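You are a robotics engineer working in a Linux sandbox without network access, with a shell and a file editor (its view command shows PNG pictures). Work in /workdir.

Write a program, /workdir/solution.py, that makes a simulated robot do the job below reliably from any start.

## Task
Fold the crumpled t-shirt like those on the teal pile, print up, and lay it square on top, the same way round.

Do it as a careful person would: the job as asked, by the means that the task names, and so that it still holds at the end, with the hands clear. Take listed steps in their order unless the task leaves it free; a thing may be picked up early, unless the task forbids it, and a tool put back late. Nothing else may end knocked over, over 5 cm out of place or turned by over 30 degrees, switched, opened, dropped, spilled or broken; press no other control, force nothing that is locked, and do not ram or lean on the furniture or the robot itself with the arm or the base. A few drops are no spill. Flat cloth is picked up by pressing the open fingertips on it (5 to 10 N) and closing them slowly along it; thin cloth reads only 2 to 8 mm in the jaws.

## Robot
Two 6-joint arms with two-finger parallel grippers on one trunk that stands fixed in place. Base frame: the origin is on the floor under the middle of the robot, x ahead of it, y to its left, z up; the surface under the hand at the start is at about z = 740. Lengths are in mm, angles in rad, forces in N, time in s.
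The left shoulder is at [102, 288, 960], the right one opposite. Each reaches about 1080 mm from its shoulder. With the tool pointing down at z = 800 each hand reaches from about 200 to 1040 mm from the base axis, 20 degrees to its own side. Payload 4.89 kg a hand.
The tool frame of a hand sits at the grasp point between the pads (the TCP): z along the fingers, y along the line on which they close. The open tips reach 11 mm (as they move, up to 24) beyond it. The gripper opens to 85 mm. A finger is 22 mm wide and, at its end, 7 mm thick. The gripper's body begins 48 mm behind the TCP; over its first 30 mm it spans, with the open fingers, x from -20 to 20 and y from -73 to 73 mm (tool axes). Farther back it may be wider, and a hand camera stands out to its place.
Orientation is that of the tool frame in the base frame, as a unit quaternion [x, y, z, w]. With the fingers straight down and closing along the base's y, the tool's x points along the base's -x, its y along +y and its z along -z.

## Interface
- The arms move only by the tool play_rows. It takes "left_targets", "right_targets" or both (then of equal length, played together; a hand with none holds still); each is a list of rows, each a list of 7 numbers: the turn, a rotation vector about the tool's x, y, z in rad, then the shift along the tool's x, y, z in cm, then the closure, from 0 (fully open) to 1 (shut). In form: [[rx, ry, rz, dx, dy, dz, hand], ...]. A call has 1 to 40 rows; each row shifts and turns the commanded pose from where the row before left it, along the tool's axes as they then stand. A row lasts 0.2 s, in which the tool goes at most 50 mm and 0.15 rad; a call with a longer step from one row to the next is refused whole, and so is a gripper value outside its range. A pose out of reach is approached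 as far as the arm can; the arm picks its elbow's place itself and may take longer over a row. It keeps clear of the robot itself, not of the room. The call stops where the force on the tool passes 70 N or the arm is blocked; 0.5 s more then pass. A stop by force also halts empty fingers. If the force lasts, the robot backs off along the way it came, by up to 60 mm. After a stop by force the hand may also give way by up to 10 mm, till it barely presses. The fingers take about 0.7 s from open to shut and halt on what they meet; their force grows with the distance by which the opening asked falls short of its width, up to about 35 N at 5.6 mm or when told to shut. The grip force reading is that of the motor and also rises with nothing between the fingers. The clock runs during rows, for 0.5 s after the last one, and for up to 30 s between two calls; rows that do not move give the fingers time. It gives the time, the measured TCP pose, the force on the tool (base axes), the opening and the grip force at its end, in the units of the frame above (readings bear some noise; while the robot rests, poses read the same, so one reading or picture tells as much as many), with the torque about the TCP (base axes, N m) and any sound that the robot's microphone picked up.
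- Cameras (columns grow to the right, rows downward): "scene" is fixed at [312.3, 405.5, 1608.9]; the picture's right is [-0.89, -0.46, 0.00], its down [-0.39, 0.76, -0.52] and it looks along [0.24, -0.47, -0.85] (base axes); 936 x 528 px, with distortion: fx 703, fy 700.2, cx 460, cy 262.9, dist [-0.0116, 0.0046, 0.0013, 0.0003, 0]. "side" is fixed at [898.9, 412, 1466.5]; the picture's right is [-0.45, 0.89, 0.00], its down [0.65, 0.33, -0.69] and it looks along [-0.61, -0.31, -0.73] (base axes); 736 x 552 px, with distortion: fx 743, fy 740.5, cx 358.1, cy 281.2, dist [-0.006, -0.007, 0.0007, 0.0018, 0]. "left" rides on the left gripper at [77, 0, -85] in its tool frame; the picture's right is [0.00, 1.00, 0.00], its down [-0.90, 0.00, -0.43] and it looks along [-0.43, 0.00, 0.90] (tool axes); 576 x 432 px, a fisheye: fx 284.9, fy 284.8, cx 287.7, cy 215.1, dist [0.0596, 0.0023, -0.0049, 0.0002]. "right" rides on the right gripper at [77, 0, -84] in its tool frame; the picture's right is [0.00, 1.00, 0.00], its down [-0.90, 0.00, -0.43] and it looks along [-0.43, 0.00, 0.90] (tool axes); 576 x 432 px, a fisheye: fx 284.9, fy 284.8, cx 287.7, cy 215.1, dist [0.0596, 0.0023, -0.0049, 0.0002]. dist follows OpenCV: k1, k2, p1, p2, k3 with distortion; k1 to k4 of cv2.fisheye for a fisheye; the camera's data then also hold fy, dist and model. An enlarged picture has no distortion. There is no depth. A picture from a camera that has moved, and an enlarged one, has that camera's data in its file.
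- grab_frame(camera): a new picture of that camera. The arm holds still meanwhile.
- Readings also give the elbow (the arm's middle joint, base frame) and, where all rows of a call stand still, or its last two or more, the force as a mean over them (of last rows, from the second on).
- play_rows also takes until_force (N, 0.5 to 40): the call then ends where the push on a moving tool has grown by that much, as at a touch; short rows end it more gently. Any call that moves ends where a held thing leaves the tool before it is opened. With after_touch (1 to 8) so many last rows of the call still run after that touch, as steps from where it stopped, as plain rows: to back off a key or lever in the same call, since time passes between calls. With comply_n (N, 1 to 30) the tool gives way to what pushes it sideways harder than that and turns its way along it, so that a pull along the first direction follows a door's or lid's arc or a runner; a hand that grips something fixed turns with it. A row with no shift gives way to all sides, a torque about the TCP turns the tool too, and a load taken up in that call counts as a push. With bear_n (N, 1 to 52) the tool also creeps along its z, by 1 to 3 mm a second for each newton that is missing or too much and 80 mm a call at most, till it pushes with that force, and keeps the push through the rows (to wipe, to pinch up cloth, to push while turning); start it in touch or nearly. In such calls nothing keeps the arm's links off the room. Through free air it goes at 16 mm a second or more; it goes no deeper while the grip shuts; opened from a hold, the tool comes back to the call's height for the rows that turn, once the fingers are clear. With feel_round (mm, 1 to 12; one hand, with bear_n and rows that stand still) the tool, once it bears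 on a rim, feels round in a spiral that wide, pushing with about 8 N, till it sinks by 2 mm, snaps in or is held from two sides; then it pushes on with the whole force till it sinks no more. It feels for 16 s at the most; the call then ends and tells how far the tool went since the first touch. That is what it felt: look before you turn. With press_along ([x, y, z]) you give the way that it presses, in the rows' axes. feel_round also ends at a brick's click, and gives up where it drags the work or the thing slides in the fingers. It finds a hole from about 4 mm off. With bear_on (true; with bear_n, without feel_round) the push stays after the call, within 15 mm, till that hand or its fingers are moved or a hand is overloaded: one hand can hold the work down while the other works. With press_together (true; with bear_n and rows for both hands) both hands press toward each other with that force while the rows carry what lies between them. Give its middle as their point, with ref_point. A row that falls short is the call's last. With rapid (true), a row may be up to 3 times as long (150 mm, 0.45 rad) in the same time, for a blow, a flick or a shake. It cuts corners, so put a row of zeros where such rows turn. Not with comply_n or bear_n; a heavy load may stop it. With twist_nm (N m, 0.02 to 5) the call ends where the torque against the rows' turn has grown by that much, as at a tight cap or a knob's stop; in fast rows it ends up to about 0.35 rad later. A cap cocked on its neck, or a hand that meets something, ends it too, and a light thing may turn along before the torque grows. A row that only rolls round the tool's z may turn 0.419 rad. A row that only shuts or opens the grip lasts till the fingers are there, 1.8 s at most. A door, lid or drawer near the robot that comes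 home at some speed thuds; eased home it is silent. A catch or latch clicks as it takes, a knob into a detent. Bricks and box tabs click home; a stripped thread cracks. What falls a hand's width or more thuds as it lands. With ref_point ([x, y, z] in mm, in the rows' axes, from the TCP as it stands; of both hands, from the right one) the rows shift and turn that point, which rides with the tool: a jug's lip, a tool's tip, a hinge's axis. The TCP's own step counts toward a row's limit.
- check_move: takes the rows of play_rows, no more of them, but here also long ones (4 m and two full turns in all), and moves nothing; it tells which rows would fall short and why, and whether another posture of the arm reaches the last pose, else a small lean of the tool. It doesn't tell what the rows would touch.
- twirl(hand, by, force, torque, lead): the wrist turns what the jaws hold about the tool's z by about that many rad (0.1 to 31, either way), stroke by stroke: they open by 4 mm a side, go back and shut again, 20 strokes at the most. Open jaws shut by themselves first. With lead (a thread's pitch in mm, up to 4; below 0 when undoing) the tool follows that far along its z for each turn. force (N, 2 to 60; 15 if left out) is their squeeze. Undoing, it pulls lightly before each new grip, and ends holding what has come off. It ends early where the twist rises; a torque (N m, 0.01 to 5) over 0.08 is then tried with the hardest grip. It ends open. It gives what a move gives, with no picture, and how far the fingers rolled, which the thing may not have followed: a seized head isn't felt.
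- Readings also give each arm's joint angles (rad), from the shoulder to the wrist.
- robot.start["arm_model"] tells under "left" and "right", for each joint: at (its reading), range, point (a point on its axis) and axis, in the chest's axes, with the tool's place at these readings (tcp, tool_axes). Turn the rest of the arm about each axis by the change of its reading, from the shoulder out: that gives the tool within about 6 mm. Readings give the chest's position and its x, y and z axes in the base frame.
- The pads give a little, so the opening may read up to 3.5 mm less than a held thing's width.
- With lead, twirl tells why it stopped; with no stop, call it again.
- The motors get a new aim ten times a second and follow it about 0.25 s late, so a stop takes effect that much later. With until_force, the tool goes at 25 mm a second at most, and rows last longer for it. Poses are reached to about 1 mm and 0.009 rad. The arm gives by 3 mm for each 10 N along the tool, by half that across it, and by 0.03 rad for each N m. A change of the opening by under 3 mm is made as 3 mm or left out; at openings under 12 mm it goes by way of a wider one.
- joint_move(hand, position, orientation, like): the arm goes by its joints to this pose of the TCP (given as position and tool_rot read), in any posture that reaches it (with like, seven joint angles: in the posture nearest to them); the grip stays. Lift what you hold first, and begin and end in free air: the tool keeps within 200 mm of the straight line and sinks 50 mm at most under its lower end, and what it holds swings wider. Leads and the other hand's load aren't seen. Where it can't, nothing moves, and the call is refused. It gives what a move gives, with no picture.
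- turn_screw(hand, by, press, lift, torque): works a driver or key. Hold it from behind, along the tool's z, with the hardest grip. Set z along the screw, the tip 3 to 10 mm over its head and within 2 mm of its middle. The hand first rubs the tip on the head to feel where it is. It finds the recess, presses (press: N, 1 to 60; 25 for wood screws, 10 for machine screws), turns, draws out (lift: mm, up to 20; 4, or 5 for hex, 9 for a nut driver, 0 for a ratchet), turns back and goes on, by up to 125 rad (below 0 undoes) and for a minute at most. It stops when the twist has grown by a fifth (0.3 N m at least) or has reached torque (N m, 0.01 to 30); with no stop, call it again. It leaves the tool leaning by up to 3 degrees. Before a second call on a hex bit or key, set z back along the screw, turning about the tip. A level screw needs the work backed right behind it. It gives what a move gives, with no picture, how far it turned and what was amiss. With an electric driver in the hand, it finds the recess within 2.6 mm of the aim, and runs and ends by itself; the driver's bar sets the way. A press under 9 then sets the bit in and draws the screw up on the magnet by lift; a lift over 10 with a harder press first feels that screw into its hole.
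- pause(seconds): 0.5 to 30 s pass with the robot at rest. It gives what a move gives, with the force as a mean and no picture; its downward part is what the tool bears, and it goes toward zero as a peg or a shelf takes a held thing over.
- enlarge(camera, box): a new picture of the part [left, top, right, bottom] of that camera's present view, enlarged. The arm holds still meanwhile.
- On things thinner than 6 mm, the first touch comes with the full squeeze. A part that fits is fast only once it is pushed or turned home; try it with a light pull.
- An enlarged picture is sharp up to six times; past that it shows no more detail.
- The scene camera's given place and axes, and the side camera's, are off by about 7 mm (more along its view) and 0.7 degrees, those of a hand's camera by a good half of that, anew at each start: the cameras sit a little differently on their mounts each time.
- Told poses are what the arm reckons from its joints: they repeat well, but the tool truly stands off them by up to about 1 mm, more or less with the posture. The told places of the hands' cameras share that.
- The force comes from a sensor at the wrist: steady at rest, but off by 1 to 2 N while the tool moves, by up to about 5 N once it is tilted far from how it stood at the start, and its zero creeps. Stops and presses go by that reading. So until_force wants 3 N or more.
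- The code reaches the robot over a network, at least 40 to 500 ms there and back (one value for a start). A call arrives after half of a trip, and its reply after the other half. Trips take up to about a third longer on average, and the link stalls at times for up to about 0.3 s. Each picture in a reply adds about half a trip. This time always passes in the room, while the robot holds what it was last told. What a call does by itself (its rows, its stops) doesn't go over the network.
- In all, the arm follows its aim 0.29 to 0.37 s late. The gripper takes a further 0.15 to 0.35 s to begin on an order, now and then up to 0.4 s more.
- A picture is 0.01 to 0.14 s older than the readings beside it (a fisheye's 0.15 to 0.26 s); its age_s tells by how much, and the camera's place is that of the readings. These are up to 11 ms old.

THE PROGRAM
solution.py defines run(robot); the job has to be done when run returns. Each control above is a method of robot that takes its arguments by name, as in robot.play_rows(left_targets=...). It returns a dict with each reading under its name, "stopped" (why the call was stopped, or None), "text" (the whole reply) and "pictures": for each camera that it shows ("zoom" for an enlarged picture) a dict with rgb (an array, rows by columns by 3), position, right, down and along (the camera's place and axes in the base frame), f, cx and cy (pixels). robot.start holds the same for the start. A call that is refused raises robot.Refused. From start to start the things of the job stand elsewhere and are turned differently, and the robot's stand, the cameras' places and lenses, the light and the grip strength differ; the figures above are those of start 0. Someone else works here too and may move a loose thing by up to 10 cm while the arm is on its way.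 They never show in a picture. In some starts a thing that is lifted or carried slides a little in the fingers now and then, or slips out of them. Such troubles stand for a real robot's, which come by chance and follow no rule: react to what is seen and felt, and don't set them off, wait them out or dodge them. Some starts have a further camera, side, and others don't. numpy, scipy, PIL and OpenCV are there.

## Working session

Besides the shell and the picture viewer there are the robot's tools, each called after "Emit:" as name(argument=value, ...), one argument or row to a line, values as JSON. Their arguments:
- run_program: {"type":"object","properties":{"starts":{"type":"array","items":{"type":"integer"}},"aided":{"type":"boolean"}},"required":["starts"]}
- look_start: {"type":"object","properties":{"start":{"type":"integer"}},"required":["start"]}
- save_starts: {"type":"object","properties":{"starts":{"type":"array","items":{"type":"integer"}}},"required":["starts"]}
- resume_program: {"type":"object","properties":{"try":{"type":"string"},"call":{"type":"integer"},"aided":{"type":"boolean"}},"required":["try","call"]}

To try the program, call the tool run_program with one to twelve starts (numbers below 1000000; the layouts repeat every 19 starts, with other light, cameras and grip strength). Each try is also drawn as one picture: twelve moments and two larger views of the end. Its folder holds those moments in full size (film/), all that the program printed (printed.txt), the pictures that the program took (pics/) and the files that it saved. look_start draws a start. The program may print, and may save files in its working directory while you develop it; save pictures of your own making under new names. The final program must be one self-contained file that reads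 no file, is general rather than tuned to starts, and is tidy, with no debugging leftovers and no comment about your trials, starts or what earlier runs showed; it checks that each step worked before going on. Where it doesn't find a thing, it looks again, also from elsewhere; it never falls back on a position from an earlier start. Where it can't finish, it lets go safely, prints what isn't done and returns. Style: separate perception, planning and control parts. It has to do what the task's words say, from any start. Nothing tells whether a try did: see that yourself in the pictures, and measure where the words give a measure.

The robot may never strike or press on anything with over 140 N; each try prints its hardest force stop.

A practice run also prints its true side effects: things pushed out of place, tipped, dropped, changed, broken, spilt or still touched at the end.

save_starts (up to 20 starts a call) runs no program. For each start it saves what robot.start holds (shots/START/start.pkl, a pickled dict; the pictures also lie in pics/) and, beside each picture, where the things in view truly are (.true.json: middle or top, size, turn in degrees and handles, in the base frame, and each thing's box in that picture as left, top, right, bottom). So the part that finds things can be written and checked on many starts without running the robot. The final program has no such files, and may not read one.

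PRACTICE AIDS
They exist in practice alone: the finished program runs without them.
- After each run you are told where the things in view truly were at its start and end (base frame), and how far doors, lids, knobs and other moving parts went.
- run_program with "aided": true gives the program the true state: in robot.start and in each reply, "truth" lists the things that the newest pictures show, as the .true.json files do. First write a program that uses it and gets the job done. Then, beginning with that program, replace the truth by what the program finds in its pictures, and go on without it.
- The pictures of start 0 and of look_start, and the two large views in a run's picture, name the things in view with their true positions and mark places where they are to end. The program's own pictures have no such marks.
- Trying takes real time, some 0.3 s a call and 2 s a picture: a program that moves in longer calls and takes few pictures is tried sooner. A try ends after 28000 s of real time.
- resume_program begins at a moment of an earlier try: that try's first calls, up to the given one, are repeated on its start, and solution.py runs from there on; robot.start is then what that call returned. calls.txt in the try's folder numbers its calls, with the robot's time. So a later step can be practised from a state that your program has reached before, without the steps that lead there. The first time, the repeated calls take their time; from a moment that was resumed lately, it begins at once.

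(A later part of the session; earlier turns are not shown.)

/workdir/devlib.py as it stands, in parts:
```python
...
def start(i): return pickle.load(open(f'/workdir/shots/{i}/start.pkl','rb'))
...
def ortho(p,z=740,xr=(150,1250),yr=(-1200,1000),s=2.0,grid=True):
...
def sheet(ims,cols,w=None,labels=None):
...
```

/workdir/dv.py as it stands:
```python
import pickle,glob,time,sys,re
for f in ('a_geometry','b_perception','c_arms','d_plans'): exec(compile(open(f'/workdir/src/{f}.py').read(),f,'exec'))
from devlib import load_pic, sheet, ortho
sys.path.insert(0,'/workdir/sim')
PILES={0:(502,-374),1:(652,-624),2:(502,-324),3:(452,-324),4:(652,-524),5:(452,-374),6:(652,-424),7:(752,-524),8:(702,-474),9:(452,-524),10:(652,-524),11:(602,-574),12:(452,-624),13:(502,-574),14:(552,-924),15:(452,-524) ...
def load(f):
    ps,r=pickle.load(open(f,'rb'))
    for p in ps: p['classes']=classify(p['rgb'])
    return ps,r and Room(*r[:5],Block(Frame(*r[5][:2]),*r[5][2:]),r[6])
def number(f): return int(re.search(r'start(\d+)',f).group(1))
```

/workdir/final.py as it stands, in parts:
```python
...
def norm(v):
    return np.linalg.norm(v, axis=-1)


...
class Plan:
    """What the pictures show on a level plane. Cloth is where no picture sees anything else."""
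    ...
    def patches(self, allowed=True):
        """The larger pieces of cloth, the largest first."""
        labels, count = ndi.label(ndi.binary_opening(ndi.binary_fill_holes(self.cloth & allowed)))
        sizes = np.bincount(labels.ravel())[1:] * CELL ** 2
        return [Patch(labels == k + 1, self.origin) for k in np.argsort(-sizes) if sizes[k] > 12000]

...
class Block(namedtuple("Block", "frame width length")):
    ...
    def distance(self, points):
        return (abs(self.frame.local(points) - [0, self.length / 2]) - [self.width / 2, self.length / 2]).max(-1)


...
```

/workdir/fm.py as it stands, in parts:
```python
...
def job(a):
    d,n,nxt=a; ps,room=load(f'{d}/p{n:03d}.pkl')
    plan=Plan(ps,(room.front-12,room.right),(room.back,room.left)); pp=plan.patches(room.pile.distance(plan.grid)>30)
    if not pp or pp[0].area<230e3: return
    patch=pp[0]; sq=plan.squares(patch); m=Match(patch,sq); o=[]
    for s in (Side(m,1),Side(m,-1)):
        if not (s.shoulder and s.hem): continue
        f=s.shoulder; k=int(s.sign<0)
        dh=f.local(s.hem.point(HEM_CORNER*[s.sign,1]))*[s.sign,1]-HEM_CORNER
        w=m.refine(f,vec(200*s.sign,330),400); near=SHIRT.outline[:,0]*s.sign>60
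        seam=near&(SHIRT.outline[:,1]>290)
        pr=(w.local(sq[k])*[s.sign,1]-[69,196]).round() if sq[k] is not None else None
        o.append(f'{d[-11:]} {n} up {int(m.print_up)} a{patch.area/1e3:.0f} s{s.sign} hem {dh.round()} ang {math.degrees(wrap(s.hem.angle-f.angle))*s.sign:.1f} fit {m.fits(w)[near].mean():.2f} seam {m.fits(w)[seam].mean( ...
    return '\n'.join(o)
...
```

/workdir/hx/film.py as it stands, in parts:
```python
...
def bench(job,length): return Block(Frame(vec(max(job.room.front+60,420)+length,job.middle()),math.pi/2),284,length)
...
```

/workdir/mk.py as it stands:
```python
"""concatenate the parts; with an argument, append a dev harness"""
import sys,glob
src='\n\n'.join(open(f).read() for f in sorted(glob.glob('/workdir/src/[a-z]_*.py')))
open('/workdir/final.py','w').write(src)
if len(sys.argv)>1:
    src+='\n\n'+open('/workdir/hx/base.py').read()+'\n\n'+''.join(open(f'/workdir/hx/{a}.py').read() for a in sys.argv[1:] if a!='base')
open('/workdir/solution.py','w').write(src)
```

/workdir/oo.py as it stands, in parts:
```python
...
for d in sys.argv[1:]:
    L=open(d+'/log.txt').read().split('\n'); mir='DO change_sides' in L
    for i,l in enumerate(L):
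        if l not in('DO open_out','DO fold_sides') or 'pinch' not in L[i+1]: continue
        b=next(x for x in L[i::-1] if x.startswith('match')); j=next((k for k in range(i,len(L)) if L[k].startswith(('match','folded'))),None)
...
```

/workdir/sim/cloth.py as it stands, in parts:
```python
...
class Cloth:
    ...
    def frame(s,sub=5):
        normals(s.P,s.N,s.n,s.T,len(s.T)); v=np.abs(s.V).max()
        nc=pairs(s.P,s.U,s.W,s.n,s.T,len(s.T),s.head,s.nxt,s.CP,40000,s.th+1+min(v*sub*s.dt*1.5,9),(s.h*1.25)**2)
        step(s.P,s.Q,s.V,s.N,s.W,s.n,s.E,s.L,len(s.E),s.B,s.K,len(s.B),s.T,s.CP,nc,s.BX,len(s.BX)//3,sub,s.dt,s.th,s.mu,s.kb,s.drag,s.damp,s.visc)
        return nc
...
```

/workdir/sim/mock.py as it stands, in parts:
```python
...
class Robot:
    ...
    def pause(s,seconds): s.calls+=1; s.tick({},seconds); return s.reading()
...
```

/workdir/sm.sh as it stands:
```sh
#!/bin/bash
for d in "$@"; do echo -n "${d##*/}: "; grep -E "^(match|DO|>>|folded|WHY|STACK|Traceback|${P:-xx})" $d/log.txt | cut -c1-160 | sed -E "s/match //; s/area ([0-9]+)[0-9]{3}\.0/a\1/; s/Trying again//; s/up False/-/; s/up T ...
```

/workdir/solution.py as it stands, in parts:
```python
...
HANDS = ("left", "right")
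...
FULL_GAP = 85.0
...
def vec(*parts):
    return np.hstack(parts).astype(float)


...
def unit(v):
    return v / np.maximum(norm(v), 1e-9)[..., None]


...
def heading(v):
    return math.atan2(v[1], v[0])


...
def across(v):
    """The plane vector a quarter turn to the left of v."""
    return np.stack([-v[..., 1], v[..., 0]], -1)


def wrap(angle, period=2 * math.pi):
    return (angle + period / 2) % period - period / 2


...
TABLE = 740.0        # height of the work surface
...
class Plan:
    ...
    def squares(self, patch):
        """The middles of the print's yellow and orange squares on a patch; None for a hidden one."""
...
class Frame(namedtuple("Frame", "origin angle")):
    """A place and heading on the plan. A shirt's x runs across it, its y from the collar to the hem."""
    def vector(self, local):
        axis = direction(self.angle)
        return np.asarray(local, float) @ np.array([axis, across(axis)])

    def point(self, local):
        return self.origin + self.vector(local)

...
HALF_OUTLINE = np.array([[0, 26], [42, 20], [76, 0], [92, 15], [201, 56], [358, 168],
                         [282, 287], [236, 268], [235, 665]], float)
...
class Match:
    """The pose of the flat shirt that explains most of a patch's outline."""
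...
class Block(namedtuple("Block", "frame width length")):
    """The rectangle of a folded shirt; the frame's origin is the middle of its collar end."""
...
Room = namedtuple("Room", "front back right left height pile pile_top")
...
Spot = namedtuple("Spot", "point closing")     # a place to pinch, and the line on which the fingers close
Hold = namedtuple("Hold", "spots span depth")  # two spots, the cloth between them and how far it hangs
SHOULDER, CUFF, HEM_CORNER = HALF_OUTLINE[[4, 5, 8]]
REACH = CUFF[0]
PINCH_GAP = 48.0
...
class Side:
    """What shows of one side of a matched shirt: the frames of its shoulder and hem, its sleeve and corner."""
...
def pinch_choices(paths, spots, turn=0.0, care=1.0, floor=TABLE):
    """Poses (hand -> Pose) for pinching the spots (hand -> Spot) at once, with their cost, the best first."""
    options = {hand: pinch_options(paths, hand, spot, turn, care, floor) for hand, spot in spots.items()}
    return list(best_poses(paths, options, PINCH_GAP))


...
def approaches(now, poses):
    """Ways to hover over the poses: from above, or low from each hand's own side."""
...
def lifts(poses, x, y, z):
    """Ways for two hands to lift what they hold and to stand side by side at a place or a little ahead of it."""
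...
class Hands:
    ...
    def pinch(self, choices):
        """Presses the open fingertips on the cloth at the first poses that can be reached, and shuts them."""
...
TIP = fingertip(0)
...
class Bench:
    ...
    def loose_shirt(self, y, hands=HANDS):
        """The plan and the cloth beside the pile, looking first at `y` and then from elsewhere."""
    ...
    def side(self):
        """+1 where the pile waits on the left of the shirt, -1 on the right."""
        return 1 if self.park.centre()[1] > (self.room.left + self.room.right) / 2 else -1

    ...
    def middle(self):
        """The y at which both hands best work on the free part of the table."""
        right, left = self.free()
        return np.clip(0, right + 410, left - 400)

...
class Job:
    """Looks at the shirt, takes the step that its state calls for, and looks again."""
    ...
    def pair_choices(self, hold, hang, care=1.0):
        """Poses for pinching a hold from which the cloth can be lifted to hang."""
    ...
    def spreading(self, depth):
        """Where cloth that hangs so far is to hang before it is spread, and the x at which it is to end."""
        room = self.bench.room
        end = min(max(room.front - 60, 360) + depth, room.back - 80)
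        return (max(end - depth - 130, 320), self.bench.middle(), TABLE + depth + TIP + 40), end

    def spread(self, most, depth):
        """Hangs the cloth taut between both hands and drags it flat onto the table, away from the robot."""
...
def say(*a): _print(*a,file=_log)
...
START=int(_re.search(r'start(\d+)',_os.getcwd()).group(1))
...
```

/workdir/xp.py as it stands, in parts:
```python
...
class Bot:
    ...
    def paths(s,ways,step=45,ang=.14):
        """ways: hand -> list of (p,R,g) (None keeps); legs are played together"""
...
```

```bash
cd /workdir; cat > hx/res.py <<'EOF'
# ---- dev harness: resuming
def resumed(robot,pkl,park=None):
    first=_pickle.load(open(f'/workdir/shots/{START%19}/start.pkl','rb'))
    if 'arm_model' not in robot.start: say('no arm model')
    for k,v in first.items():
        if k in('arm_model','chest position','chest axes'): robot.start.setdefault(k,v)
    job=Job(robot); ps,r=_pickle.load(open('/workdir/runs/'+pkl,'rb')); b=job.bench
    b.room=job.paths.room=Room(*r[:5],Block(Frame(*r[5][:2]),*r[5][2:]),r[6]); b.home=b.park=b.room.pile
    if 'left_position' not in robot.start: job.hands.state=robot.pause(seconds=0.5)
    job.hands.gaps={h:(0 if job.hands.state[h+'_finger_gap']<15 else FULL_GAP) for h in HANDS}
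    _n[0]=20
    for _ in range(8): say('.')
    return job
def sight(job):
    b=job.bench; plan,patch=b.loose_shirt(b.middle()); m=Match(patch,plan.squares(patch))
    sides=[Side(m,s) for s in (1,-1)]; sides.sort(key=lambda side: m.frame.vector([side.sign, 0])[0])
    return plan,patch,m,sides
EOF
cat > hx/xa.py <<'EOF'
def edge_spot2(patch, frame, local, inward, deep):
    inward = frame.vector(unit(vec(inward)))
    line = frame.point(local) + np.arange(-20, 60)[:, None] * inward
    finger = (PINCH_GAP / 2 + 4) * across(inward)
    depths = np.minimum(patch.depth(line + finger), patch.depth(line - finger))
    return Spot(line[np.argmax(depths >= min(deep, depths.max()))], across(inward))
def side_hold(side,deep=10,x=201):
    m=side.match; g=side.sign
    sh=edge_spot2(m.patch, side.shoulder or m.frame, [x*g,np.interp(x,*HALF_OUTLINE[:6].T)], [-0.4*g,0.9],15)
    hem=edge_spot2(m.patch, side.hem or m.frame, [235*g,665-42], [-g,0],deep)
    return Hold([sh,hem],570,SHOULDER[0]+REACH)
def open2(job,hold):
    say('DO open_out')
    ch=job.pair_choices(hold, job.spreading(hold.depth)[0],care=4)
    if not ch: say('>> no choice'); return False
    job.hands.pinch(ch); job.spread(hold.span+60,hold.depth); return True
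def shoulders(job,sides,x=201):
    say('DO shoulders')
    m=sides[0].match; room=job.bench.room
    spots=[edge_spot2(m.patch, s.shoulder or m.frame, [x*s.sign,np.interp(x,*HALF_OUTLINE[:6].T)], [-0.4*s.sign,0.9],15) for s in sides]
    depth=610; end=min(max(room.front+10,340)+depth,room.back-80)
    hang=(max(end-depth-60,330),job.bench.middle(),TABLE+depth+TIP+40); best=[]; now=job.hands.poses()
    for order in (spots,spots[::-1]):
        sp=dict(zip(HANDS,order)); turn=wrap(math.pi/2-heading(sp['left'].point-sp['right'].point))
        if abs(turn)>2.2: continue
        for cost,poses in pinch_choices(job.paths,sp,turn,3):
            if job.paths.first(now,approaches(now,poses)) and job.paths.first(poses,lifts(poses,*hang)): best.append((cost,poses)); break
    if not best: say('>> no choice'); return False
    job.hands.pinch([min(best,key=lambda b:b[0])[1]])
    o=job.spreading; job.spreading=lambda d:(hang,end)
    job.spread(2*x+40,depth); job.spreading=o; return True
def run(robot):
    if START==33:
        job=resumed(robot,'023_start33/p061.pkl')
        for k in range(4):
            plan,patch,m,sides=sight(job); open2(job,side_hold(sides[0]))
        sight(job)
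    if START==20:
        job=resumed(robot,'023_start20/p085.pkl')
        plan,patch,m,sides=sight(job); shoulders(job,sides)
        plan,patch,m,sides=sight(job); any(open2(job,side_hold(s)) for s in sides)
        plan,patch,m,sides=sight(job); shoulders(job,sides,235)
        sight(job)
EOF
python3 mk.py res xa; python3 -c "import ast;ast.parse(open('solution.py').read())"
```

```text
(no output)
```

Emit:
resume_program(
  try="023_start33",
  call=61,
)

```text
start 33: the program ran to its end; ended at 250 s after 51 calls; force stops 0; side effects: tee pile was pushed out of place; picture: runs/024_start33/film.png
truly, at the start (base frame, mm): teal t-shirt middle [559.0, -394.0, 781.0], its own corners (two of the hem, then the upper outer ends) [[430.0, -334.0, 742.0], [562.0, -375.0, 741.0], [465.0, -460.0, 743.0], [500.0, -307.0, 741.0]], the middle of its top edge [697.0, -419.0, 749.0], 13% lying open
truly, at the end (base frame, mm): teal t-shirt middle [751.0, -480.0, 745.0], its own corners (two of the hem, then the upper outer ends) [[591.0, -110.0, 742.0], [947.0, -161.0, 759.0], [796.0, -659.0, 750.0], [439.0, -624.0, 748.0]], the middle of its top edge [750.0, -773.0, 742.0], 81% lying open
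```

Emit:
resume_program(
  try="023_start20",
  call=85,
)

```text
start 20: the program crashed; ended at 265 s after 23 calls; force stops 0; side effects: shop tee is still touched; picture: runs/025_start20/film.png
truly, at the start (base frame, mm): teal t-shirt middle [724.0, 4.0, 781.0], its own corners (two of the hem, then the upper outer ends) [[583.0, 25.0, 742.0], [721.0, 22.0, 741.0], [652.0, -86.0, 743.0], [643.0, 71.0, 741.0]], the middle of its top edge [864.0, 18.0, 749.0], 13% lying open
truly, at the end (base frame, mm): teal t-shirt middle [844.0, -1.0, 749.0], its own corners (two of the hem, then the upper outer ends) [[524.0, 170.0, 742.0], [522.0, -202.0, 742.0], [921.0, -197.0, 757.0], [1006.0, 124.0, 741.0]], the middle of its top edge [982.0, 27.0, 747.0], 68% lying open
Traceback (most recent call last):
  File "solution.py", line 1693, in run
    plan,patch,m,sides=sight(job); any(open2(job,side_hold(s)) for s in sides)
                                   ~~~^^^^^^^^^^^^^^^^^^^^^^^^^^^^^^^^^^^^^^^^
  File "solution.py", line 1693, in <genexpr>
    plan,patch,m,sides=sight(job); any(open2(job,side_hold(s)) for s in sides)
                                       ~~~~~^^^^^^^^^^^^^^^^^^
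  File "solution.py", line 1668, in open2
    job.hands.pinch(ch); job.spread(hold.span+60,hold.depth); return True
    ~~~~~~~~~~~~~~~^^^^
  File "solution.py", line 1028, in pinch
    self.move([{hand: Pose(now[hand].point) for hand in empty}], 20)
    ~~~~~~~~~^^^^^^^^^^^^^^^^^^^^^^^^^^^^^^^^^^^^^^^^^^^^^^^^^^^^^^^
  File "solution.py", line 963, in move
    tracks, held = self.paths.thin(self.paths.tracks(self.poses(), legs), step), self.holding()
                                   ~~~~~~~~~~~~~~~~~^^^^^^^^^^^^^^^^^^^^
  File "solution.py", line 1619, in _tracks
    try: return _ot(s,now,legs)
                ~~~^^^^^^^^^^^^
  File "solution.py", line 601, in tracks
    self.check(tracks)
    ~~~~~~~~~~^^^^^^^^
  File "solution.py", line 616, in check
    raise Trouble("the arms would meet")
<run_path>.Trouble: the arms would meet
```

```bash
cd /workdir; export OMP_NUM_THREADS=1; for d in runs/024_start33 runs/025_start20; do grep -vE "^\.$" $d/log.txt | grep -E "match|DO|pinch n3|stretch|tighten|>>|spread n" | sed -E 's/real [0-9]+ //; s/F\[[^]]*\]//g' | cut -c1-170; done;  S=2.4 C=4 python3 sq.py runs/024_start33 runs/025_start20
```

```text
match 1344 up False area 279774.0 [0.99] ['hc', 'shc']
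DO open_out
#26 open2/pinch n3 clk 146.9  l[557, -174, 766]  gap 4.4 gf 9.4 r[576, -737, 766]  gap 3.6 gf 27.9
#27 pinch/tighten n2 clk 148.8  l[557, -175, 767]  gap 3.6 gf 27.7
#28 open2/spread n7 clk 151.8  l[321, -178, 1358]  gap 3.6 gf 27.3 r[320, -740, 1360]  gap 3.6 gf 27.1
#29 spread/stretch n2 clk 153.2 stopped in row 2 (left hand): the force on the tool changed by as much l[320, -169, 1358]  gap 3.6 gf 27.8 r[320, -750, 1359]  gap 3.6 gf 
#30 open2/spread n13 clk 157.4  l[917, -173, 779]  gap 3.6 gf 27.6 r[919, -744, 780]  gap 3.6 gf 27.9
match 1610 up True area 281781.0 [1.0] ['hc', 'shc']
DO open_out
#38 open2/pinch n3 clk 176.3  l[561, -171, 766]  gap 3.2 gf 10.5 r[571, -724, 766]  gap 3.6 gf 27.5
#39 pinch/tighten n2 clk 178.2  l[561, -172, 766]  gap 2.8 gf 27.6
#40 open2/spread n7 clk 180.4  l[322, -185, 1360]  gap 2.8 gf 27.7 r[323, -733, 1360]  gap 3.6 gf 27.7
#41 spread/stretch n3 clk 182.1 stopped in row 2 (left hand): the force on the tool changed by as much l[322, -168, 1360]  gap 2.8 gf 28.2 r[323, -750, 1361]  gap 3.6 gf 
#42 open2/spread n13 clk 186.3  l[919, -171, 779]  gap 2.8 gf 28.0 r[920, -741, 782]  gap 3.6 gf 27.5
match 1214 up False area 280701.0 [0.99] ['hc', 'shc']
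DO open_out
#50 open2/pinch n3 clk 205.3  l[551, -176, 766]  gap 4.0 gf 8.4 r[577, -723, 766]  gap 3.2 gf 12.6
#51 pinch/tighten n2 clk 207.2  l[551, -176, 766]  gap 3.2 gf 27.7
#52 open2/spread n7 clk 210.2  l[322, -185, 1359]  gap 3.2 gf 27.7 r[322, -732, 1360]  gap 2.8 gf 12.0
#53 spread/stretch n3 clk 211.8 stopped in row 2 (left hand): the force on the tool changed by as much l[322, -172, 1358]  gap 3.2 gf 28.3 r[322, -746, 1360]  gap 2.8 gf 
#54 open2/spread n13 clk 216.0  l[919, -175, 782]  gap 3.2 gf 27.8 r[918, -743, 781]  gap 2.8 gf 11.9
match 1669 up True area 281907.0 [0.95] ['hc', 'shc']
DO open_out
#62 open2/pinch n3 clk 234.6  l[553, -170, 766]  gap 4.0 gf 27.9 r[552, -712, 766]  gap 3.6 gf 9.7
#63 pinch/tighten n2 clk 236.5  r[552, -711, 766]  gap 3.2 gf 27.7
#64 open2/spread n7 clk 239.0  l[320, -189, 1359]  gap 4.0 gf 27.7 r[320, -727, 1360]  gap 3.2 gf 27.8
#65 spread/stretch n3 clk 240.7 stopped in row 2 (right hand): the force on the tool changed by as muc l[320, -173, 1358]  gap 4.0 gf 27.4 r[320, -742, 1359]  gap 3.2 gf 
#66 open2/spread n13 clk 244.0  l[918, -176, 781]  gap 4.0 gf 27.8 r[918, -739, 779]  gap 3.2 gf 26.9
match 1169 up False area 274824.0 [0.87] ['hc', 'shc']
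match 701 up False area 271710.0 [0.49] ['shc', 'hc']
DO shoulders
#26 shoulders/pinch n3 clk 222.6  l[899, 299, 769]  gap 4.0 gf 38.4 r[558, 242, 767]  gap 3.1 gf 38.7
#27 shoulders/spread n12 clk 226.8  l[351, 174, 1414]  gap 3.7 gf 39.0 r[350, -172, 1410]  gap 3.1 gf 38.8
#28 spread/stretch n3 clk 228.5 stopped in row 2 (left hand): the force on the tool changed by as much l[352, 186, 1414]  gap 3.7 gf 38.9 r[349, -183, 1409]  gap 3.1 gf 3
#29 shoulders/spread n14 clk 232.3  l[1018, 179, 784]  gap 3.7 gf 39.0 r[1018, -181, 783]  gap 3.1 gf 38.8
match 950 up True area 234747.0 [0.3] ['hc', 'shc']
DO open_out
#37 open2/pinch n3 clk 254.9  l[1022, 230, 766]  gap 0.0 gf 29.0 r[550, 191, 768]  gap 3.7 gf 11.7
#41 open2/pinch n3 clk 261.9  l[1023, 230, 766]  gap 0.0 gf 30.1
```

View /workdir/v/a.png

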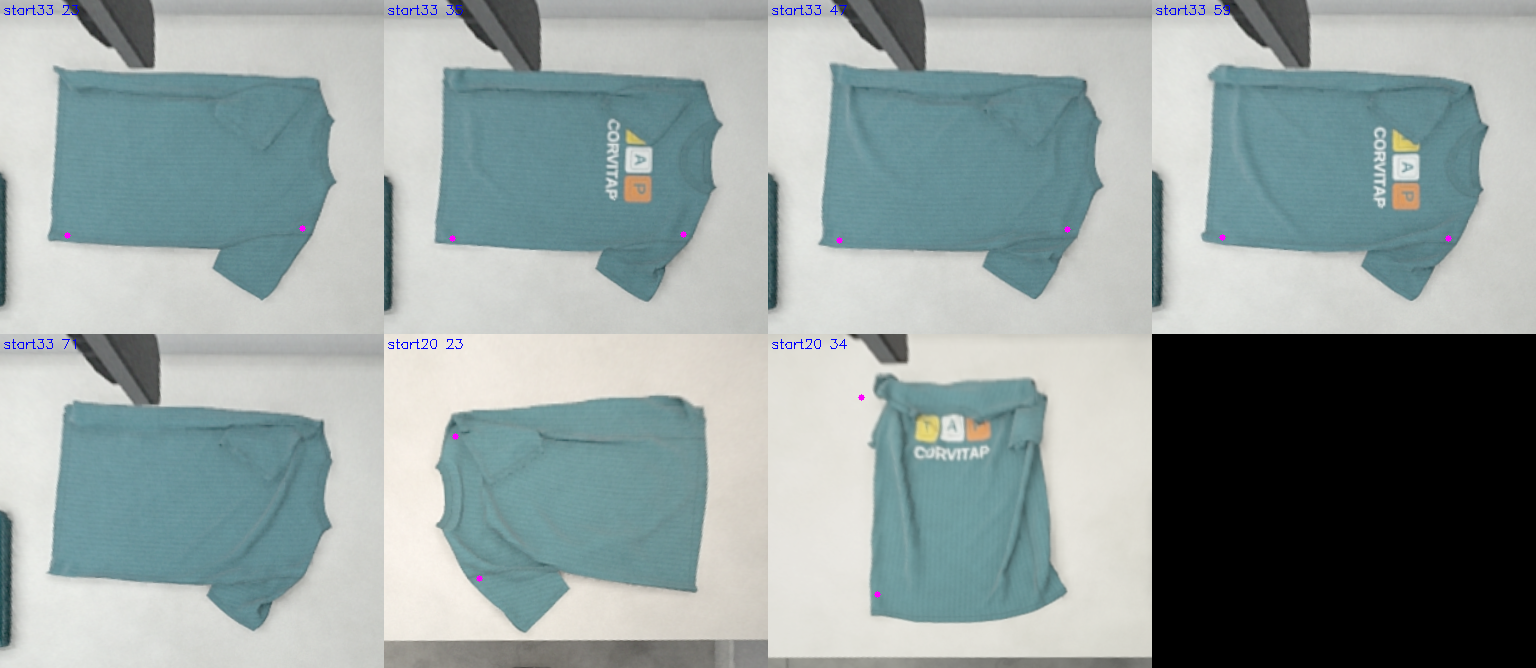

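```bash
cd /workdir; export OMP_NUM_THREADS=1; cat dr.py; W=420 ./sm.sh runs/021* runs/022* runs/023*
```

```text
"""dr.py dir... : each draw_out: the heap, the drawn-out bundle and the result"""
from dv import *
ims=[]; S=3.4
for d in sys.argv[1:]:
    d,*ks=d.split(':'); L=open(d+'/log.txt').read().split('\n')
    for k,i in enumerate([i for i,l in enumerate(L) if l=='DO draw_out']):
        if ks and str(k) not in ks: continue
        a=next(j for j in range(i,0,-1) if "pictures (" in L[j]); b=[j for j in range(i,len(L)) if 'pictures' in L[j]][:2]
        for j in ([a]+b+b)[:3]:
            n=int(re.match(r'#(\d+)',L[j]).group(1)); ps,room=load(f'{d}/p{n:03d}.pkl')
            plan=Plan(ps,(room.front-12,room.right),(room.back,room.left)); pp=plan.patches(room.pile.distance(plan.grid)>30)
            c=pp[0].centre if pp else room.pile.centre(); s=S/2 if pp and pp[0].area<60000 and j==a else S
            xr=(c[0]-105*s,c[0]+105*s); yr=(c[1]-140*s,c[1]+140*s)
            im=ortho(ps[np.argmin([norm(p['position'][:2]-c) for p in ps])],744,xr,yr,s,False)[:210,:280]; im=np.ascontiguousarray((255*(im/255.)**.55).astype('u1'))
            px=lambda q:(int((yr[1]-q[1])/s),int((xr[1]-q[0])/s))
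            nx=next((x for x in L[j:j+12] if 'pinch n3' in x),'')
            for h,*q in re.findall(r'([lr])\[(-?\d+), (-?\d+),',nx): cv2.circle(im,px([int(v) for v in q]),3,(255,0,255) if h=='r' else (0,255,255),-1)
            cv2.putText(im,f'{d[-7:]} {n} '+' '.join(re.findall(r'gap (\S+)',nx)),(3,14),0,.45,(255,0,0),1); ims.append(im)
cv2.imwrite('v/a.png',sheet(ims,6))
021_start0: 223 - a42 [hc, ];draw_out;1093 UP a182 [sc, ];open_out;1027 - a268 [shc, hc];open_out;1695 UP a287 [shc, hc];fold_sides;folded [529. 343.] -179.0 w 281 l 660 off -2 jut 8 box 0.93 flaw 0.47;slide;turn;roll;STACK 0.74 print [ 1. -14.] -1.1 box [-154. -191.] [162. 193.] pile [284. 355.] jut [0, 3, 3];turn;slide;

021_start12: 210 - a40 [, ];draw_out;1190 UP a180 [sc, ];open_out;1176 - a277 [shc, hc];open_out;1621 UP a282 [shc, hc];fold_sides;folded [524. 234.] 178.5 w 293 l 648 off -7 jut 10 box 0.93 flaw 0.62;slide;turn;roll;STACK 1.44 print [ 11. -28.] 0.3 box [-163. -217.] [156. 185.] pile [282. 356.] jut [6, 3, 11];turn;slide;

021_start14: 234 - a40 [, ];change_sides;slide;draw_out;921 - a206 [s, sc];open_out;888 UP a251 [hc, sc];open_out;959 - a254 [h, shc];open_out;986 UP a257 [hc, sc];open_out;952 - a259 [hc, shc];open_out;1591 UP a268 [hc, shc];fold_sides;folded [ 542. -487.] 0.4 w 290 l 667 off -19 jut 9 box 0.92 flaw 1.43;slide;turn;roll;WHY roll/pinch {};>> : the hands cannot get there.;>> HARNESS STOP;

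021_start16: 271 - a42 [hc, ];change_sides;slide;draw_out;591 - a113 [, hc];draw_out;964 - a186 [s, sc];open_out;1078 UP a252 [hc, shc];open_out;781 - a265 [c, sc];open_out;1351 UP a278 [hc, shc];fold_sides;folded [ 638. -408.] 0.6 w 298 l 666 off -35 jut 16 box 0.89 flaw 2.73;1061 UP a191 [hc, ];draw_out;1301 UP a212 [hc, shc];open_out;>> HARNESS STOP;

021_start4: 284 - a40 [hc, ];draw_out;682 - a146 [hc, hc];draw_out;1151 - a216 [sc, s];open_out;918 UP a242 [sc, h];open_out;964 - a262 [shc, hc];open_out;1055 UP a260 [shc, hc];fold_sides;folded [558. 309.] 180.6 w 300 l 655 off -2 jut 9 box 0.91 flaw 1.06;slide;turn;roll;STACK 1.06 print [-16. -19.] -2.0 box [-167. -184.] [157. 195.] pile [276. 354.] jut [3, 7, 10];turn;slide;

021_start7: 283 - a43 [, hc];draw_out;1147 UP a171 [sc, ];open_out;1079 - a279 [shc, hc];open_out;1582 UP a292 [shc, hc];fold_sides;folded [680. 298.] -178.9 w 280 l 667 off 14 jut 6 box 0.95 flaw 1.04;slide;turn;roll;STACK 0.79 print [ 13. -21.] 0.5 box [-147. -191.] [160. 198.] pile [285. 354.] jut [3, 2, 5];turn;slide;

022_start20: 228 - a41 [] [hc, ];draw_out;1467 UP a231 [] [sc, s];open_out;1116 - a273 [0.86] [shc, hc];open_out;>> HARNESS STOP;

022_start21: 257 - a41 [] [, ];draw_out;1481 UP a212 [] [sc, s];open_out;>> HARNESS STOP;

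022_start22: 250 - a41 [] [hc, ];draw_out;664 - a148 [] [hc, c];draw_out;1012 - a196 [] [hc, c];draw_out;>> HARNESS STOP;

022_start24: 242 - a42 [] [hc, ];draw_out;1381 UP a201 [] [sc, s];open_out;1070 - a270 [0.88] [shc, hc];open_out;>> HARNESS STOP;

022_start25: 271 - a40 [] [hc, ];draw_out;548 - a137 [] [hc, ];draw_out;>> HARNESS STOP;

022_start27: 291 - a41 [] [, hc];draw_out;1182 UP a174 [] [sc, ];open_out;>> HARNESS STOP;

022_start28: 233 - a39 [] [, ];draw_out;1115 UP a177 [] [sc, ];open_out;1105 - a268 [0.99] [shc, hc];open_out;>> HARNESS STOP;

022_start30: 245 - a40 [] [hc, ];draw_out;630 - a168 [0.49] [c, shc];open_out;draw_out;1031 UP a162 [] [sc, s];open_out;>> HARNESS STOP;

022_start31: 224 - a42 [] [, ];draw_out;1533 UP a233 [] [sc, s];open_out;1225 - a282 [0.83] [shc, hc];open_out;>> HARNESS STOP;

022_start32: 248 - a39 [] [, hc];draw_out;517 UP a115 [] [, s];draw_out;701 UP a171 [] [, sc];open_out;draw_out;>> HARNESS STOP;

022_start33: 229 - a41 [] [hc, ];change_sides;slide;draw_out;443 - a165 [] [s, c];draw_out;>> HARNESS STOP;

022_start35: 256 - a42 [] [, ];change_sides;slide;draw_out;>> HARNESS STOP;

023_start20: 245 - a41 [] [hc, ];draw_out;538 - a146 [] [hc, c];draw_out;1110 - a221 [0.97] [shc, hc];open_out;828 - a281 [0.61] [shc, hc];open_out;909 UP a264 [0.57] [shc, hc];open_out;689 - a271 [0.51] [shc, hc];open_out;834 UP a256 [] [sc, hc];draw_out;1037 - a226 [] [sc, s];open_out;1350 UP a272 [0.88] [shc, hc];fold_sides;folded [580. 216.] 180.5 w 273 W 284 l 679 off 20 skew -0.5 box 0.94 flaw 0.83;slide;turn;roll;STACK 1.0

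023_start21: 260 - a40 [] [, ];draw_out;1378 UP a217 [] [sc, s];open_out;730 - a256 [0.36] [shc, hc];open_out;1166 UP a268 [0.56] [shc, hc];open_out;688 - a267 [0.52] [shc, hc];open_out;848 UP a245 [0.4] [shc, hc];open_out;526 - a246 [] [hc, ];draw_out;1088 - a229 [] [s, sc];open_out;draw_out;449 - a122 [0.64] [, shc];draw_out;588 - a114 [] [, hc];draw_out;>> HARNESS STOP;

023_start27: 293 - a42 [] [hc, ];draw_out;349 - a91 [] [c, ];draw_out;869 - a140 [] [, sc];open_out;draw_out;456 - a121 [] [c, c];draw_out;440 - a145 [] [, c];draw_out;473 - a112 [] [c, hc];draw_out;523 - a107 [] [c, hc];draw_out;507 - a117 [] [c, hc];draw_out;>> HARNESS STOP;

023_start31: 217 - a42 [] [, hc];draw_out;1539 UP a203 [] [sc, s];open_out;1155 - a278 [0.79] [shc, hc];open_out;1456 UP a292 [0.88] [shc, hc];open_out;988 - a287 [0.61] [shc, hc];open_out;1358 UP a278 [0.84] [shc, hc];open_out;1159 - a282 [0.79] [shc, hc];draw_out;1506 UP a206 [] [sc, s];open_out;770 - a243 [] [s, c];open_out;>> HARNESS STOP;

023_start33: 235 - a41 [] [, ];change_sides;slide;draw_out;1086 - a213 [] [s, sc];open_out;951 UP a251 [0.49] [h, shc];open_out;1344 - a280 [0.98] [hc, shc];open_out;1109 UP a283 [0.56] [hc, shc];open_out;767 - a270 [0.59] [hc, shc];open_out;880 UP a263 [0.52] [hc, shc];draw_out;553 - a190 [] [s, s];draw_out;1027 - a211 [] [s, sc];open_out;>> HARNESS STOP;
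```

```bash
cd /workdir; export OMP_NUM_THREADS=1; python3 dr.py runs/022_start22:0:1 runs/022_start25:0 runs/022_start30:0:1 runs/022_start32:0:1 runs/023_start27:0:1:2 runs/021_start4:0:1 2>&1 | tail -3
```

```text
(no output)
```

View /workdir/v/a.png

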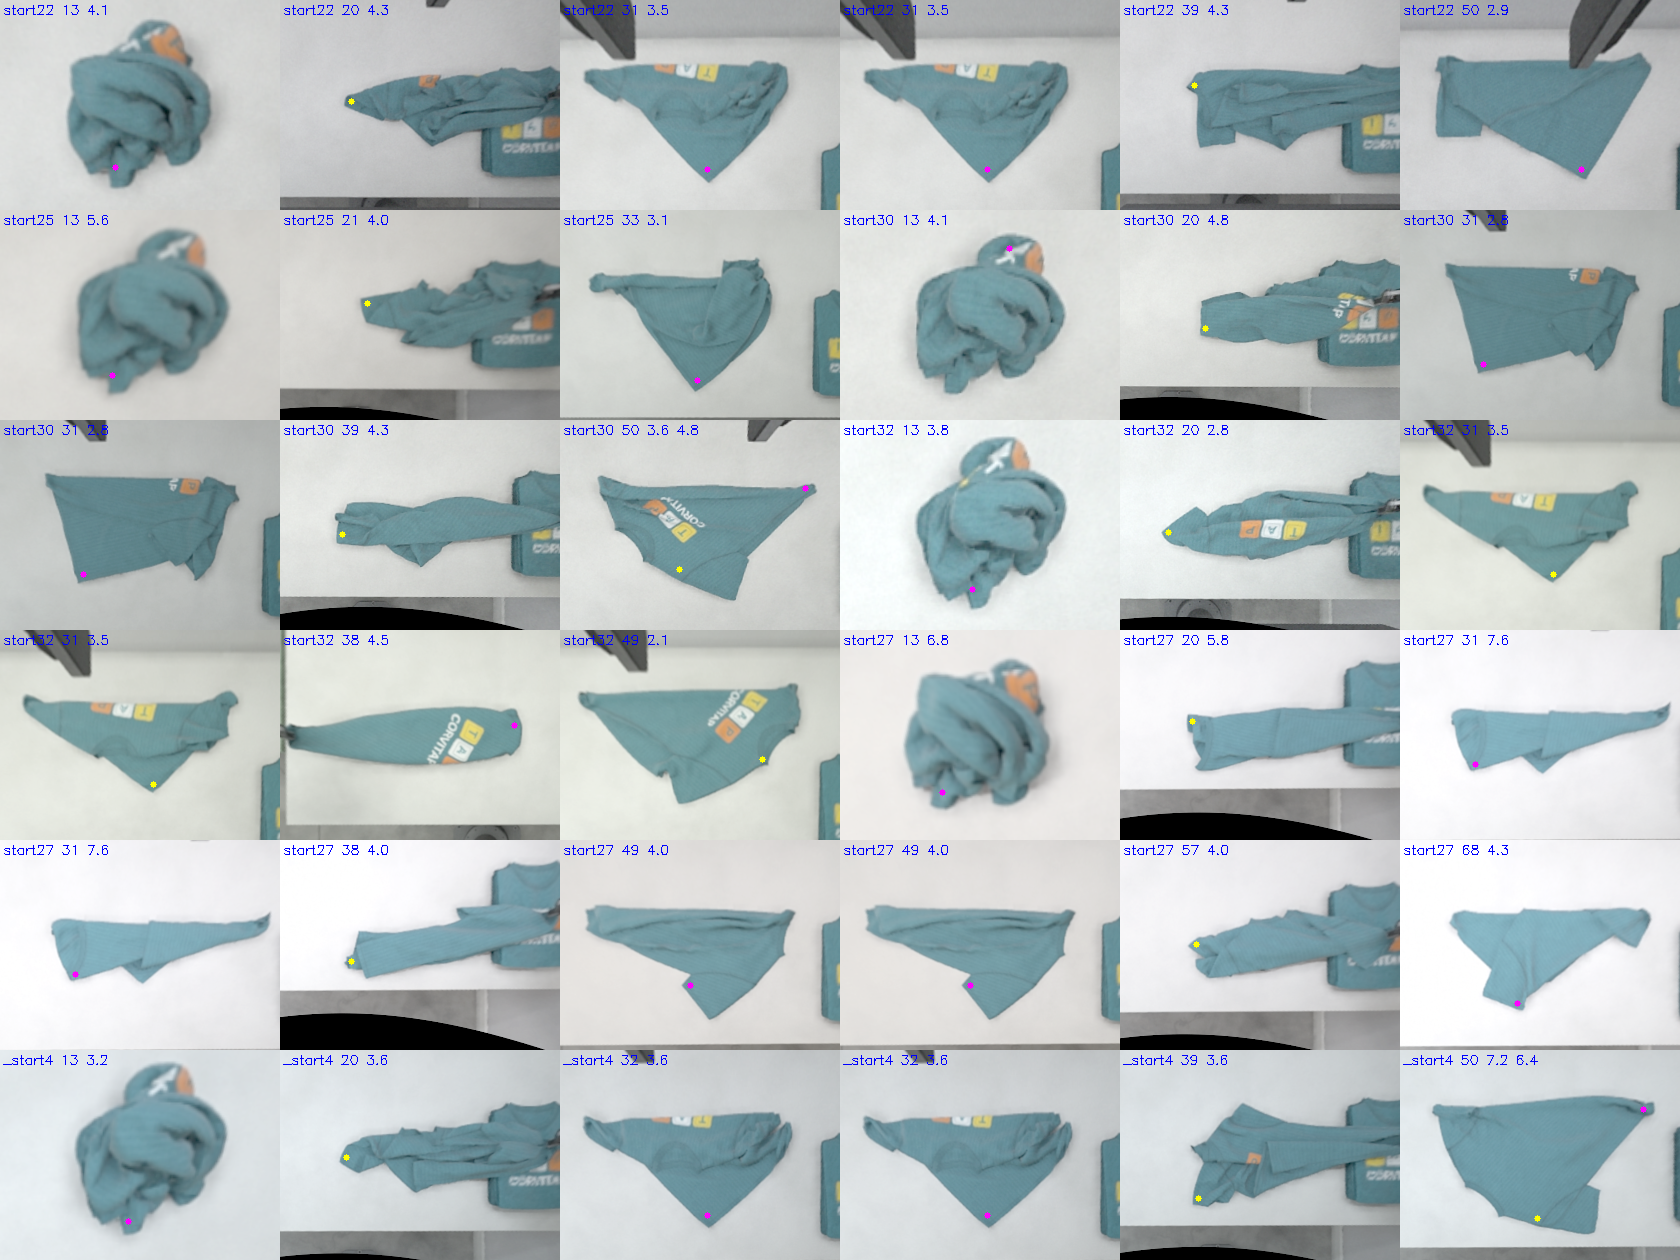

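```bash
cd /workdir; export OMP_NUM_THREADS=1; cat > kn.py <<'EOF'
"""kn.py dir... : hem corner before each first open_out, and the result"""
from dv import *
ims=[]
for d in sys.argv[1:]:
    L=open(d+'/log.txt').read().split('\n'); mir='DO change_sides' in L
    for i,l in enumerate(L):
        if l!='DO open_out' or 'pinch' not in L[i+1]: continue
        prev=[x for x in L[:i] if x.startswith('DO') and x!='DO open_out' or x=='DO open_out']
        if prev[-1]!='DO draw_out': continue
        a=next(j for j in range(i,0,-1) if "pictures (" in L[j]); b=next((j for j in range(i,len(L)) if "pictures (" in L[j]),None)
        if b is None: continue
        nx=next(x for x in L[i:i+12] if 'pinch n3' in x); P={h:np.array([int(x),int(y)]) for h,x,y in re.findall(r'([lr])\[(-?\d+), (-?\d+),',nx)}
        q=P['l' if mir else 'r']
        for j in (a,b):
            n=int(re.match(r'#(\d+)',L[j]).group(1)); ps,room=load(f'{d}/p{n:03d}.pkl')
            if j==a: c=q+[-80,-90 if mir else 90]; s=1.5
            else:
                plan=Plan(ps,(room.front-12,room.right),(room.back,room.left)); c=plan.patches(room.pile.distance(plan.grid)>30)[0].centre; s=3.3
            xr=(c[0]-110*s,c[0]+110*s); yr=(c[1]-125*s,c[1]+125*s)
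            im=ortho(ps[np.argmin([norm(p['position'][:2]-c) for p in ps])],744,xr,yr,s,False)[:220,:250]; im=np.ascontiguousarray((255*np.clip(im/150.,0,1)**.9).astype('u1'))
            if j==a: cv2.circle(im,(int((yr[1]-q[1])/s),int((xr[1]-q[0])/s)),2,(255,0,255),-1)
            cv2.putText(im,f'{d[-11:]} {n}',(3,14),0,.45,(255,0,0),1); ims.append(im)
cv2.imwrite('v/a.png',sheet(ims,6))
EOF
python3 kn.py runs/021* runs/022* runs/023* 2>&1 | tail -3
```

```text
(no output)
```

View /workdir/v/a.png

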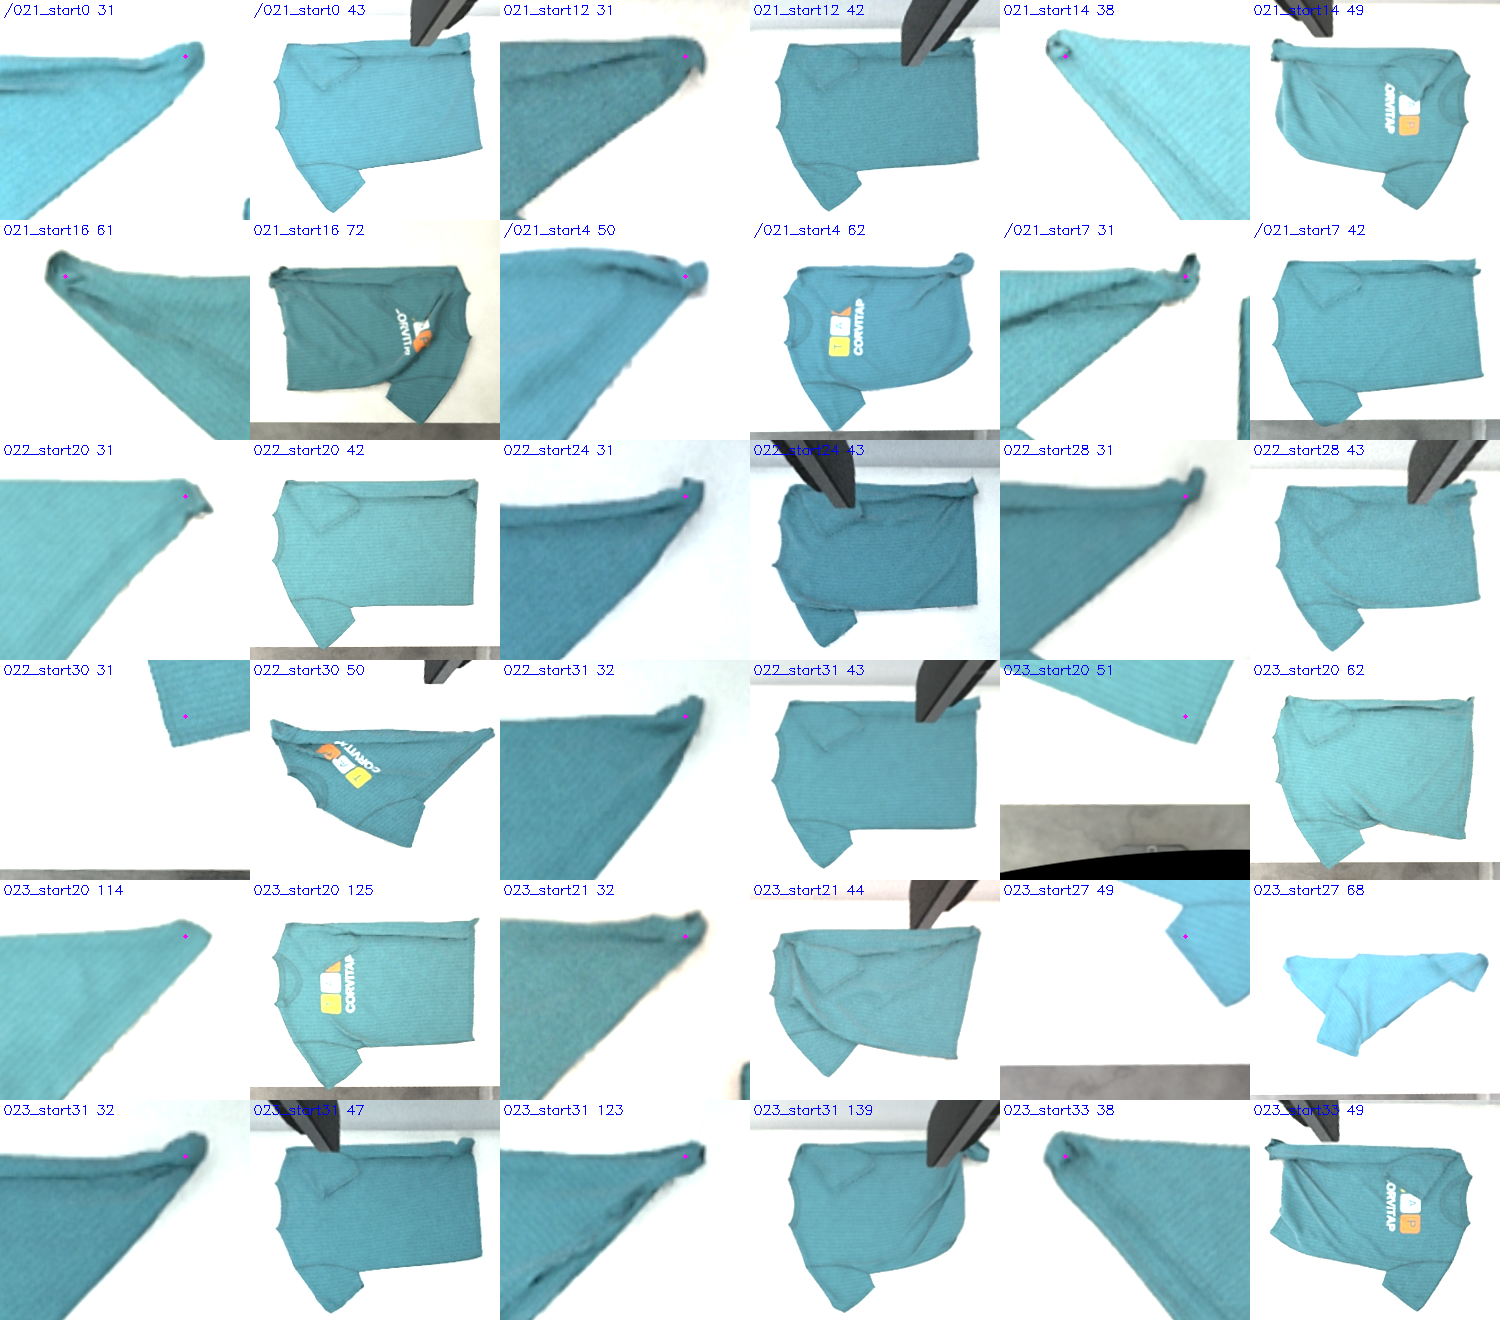

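```bash
cd /workdir; export OMP_NUM_THREADS=1; S=2.6 C=4 python3 sq.py runs/021_start14:45:100 runs/021_start4:60:90 runs/021_start16:70:100 runs/023_start33:49:49
```

```text
(no output)
```

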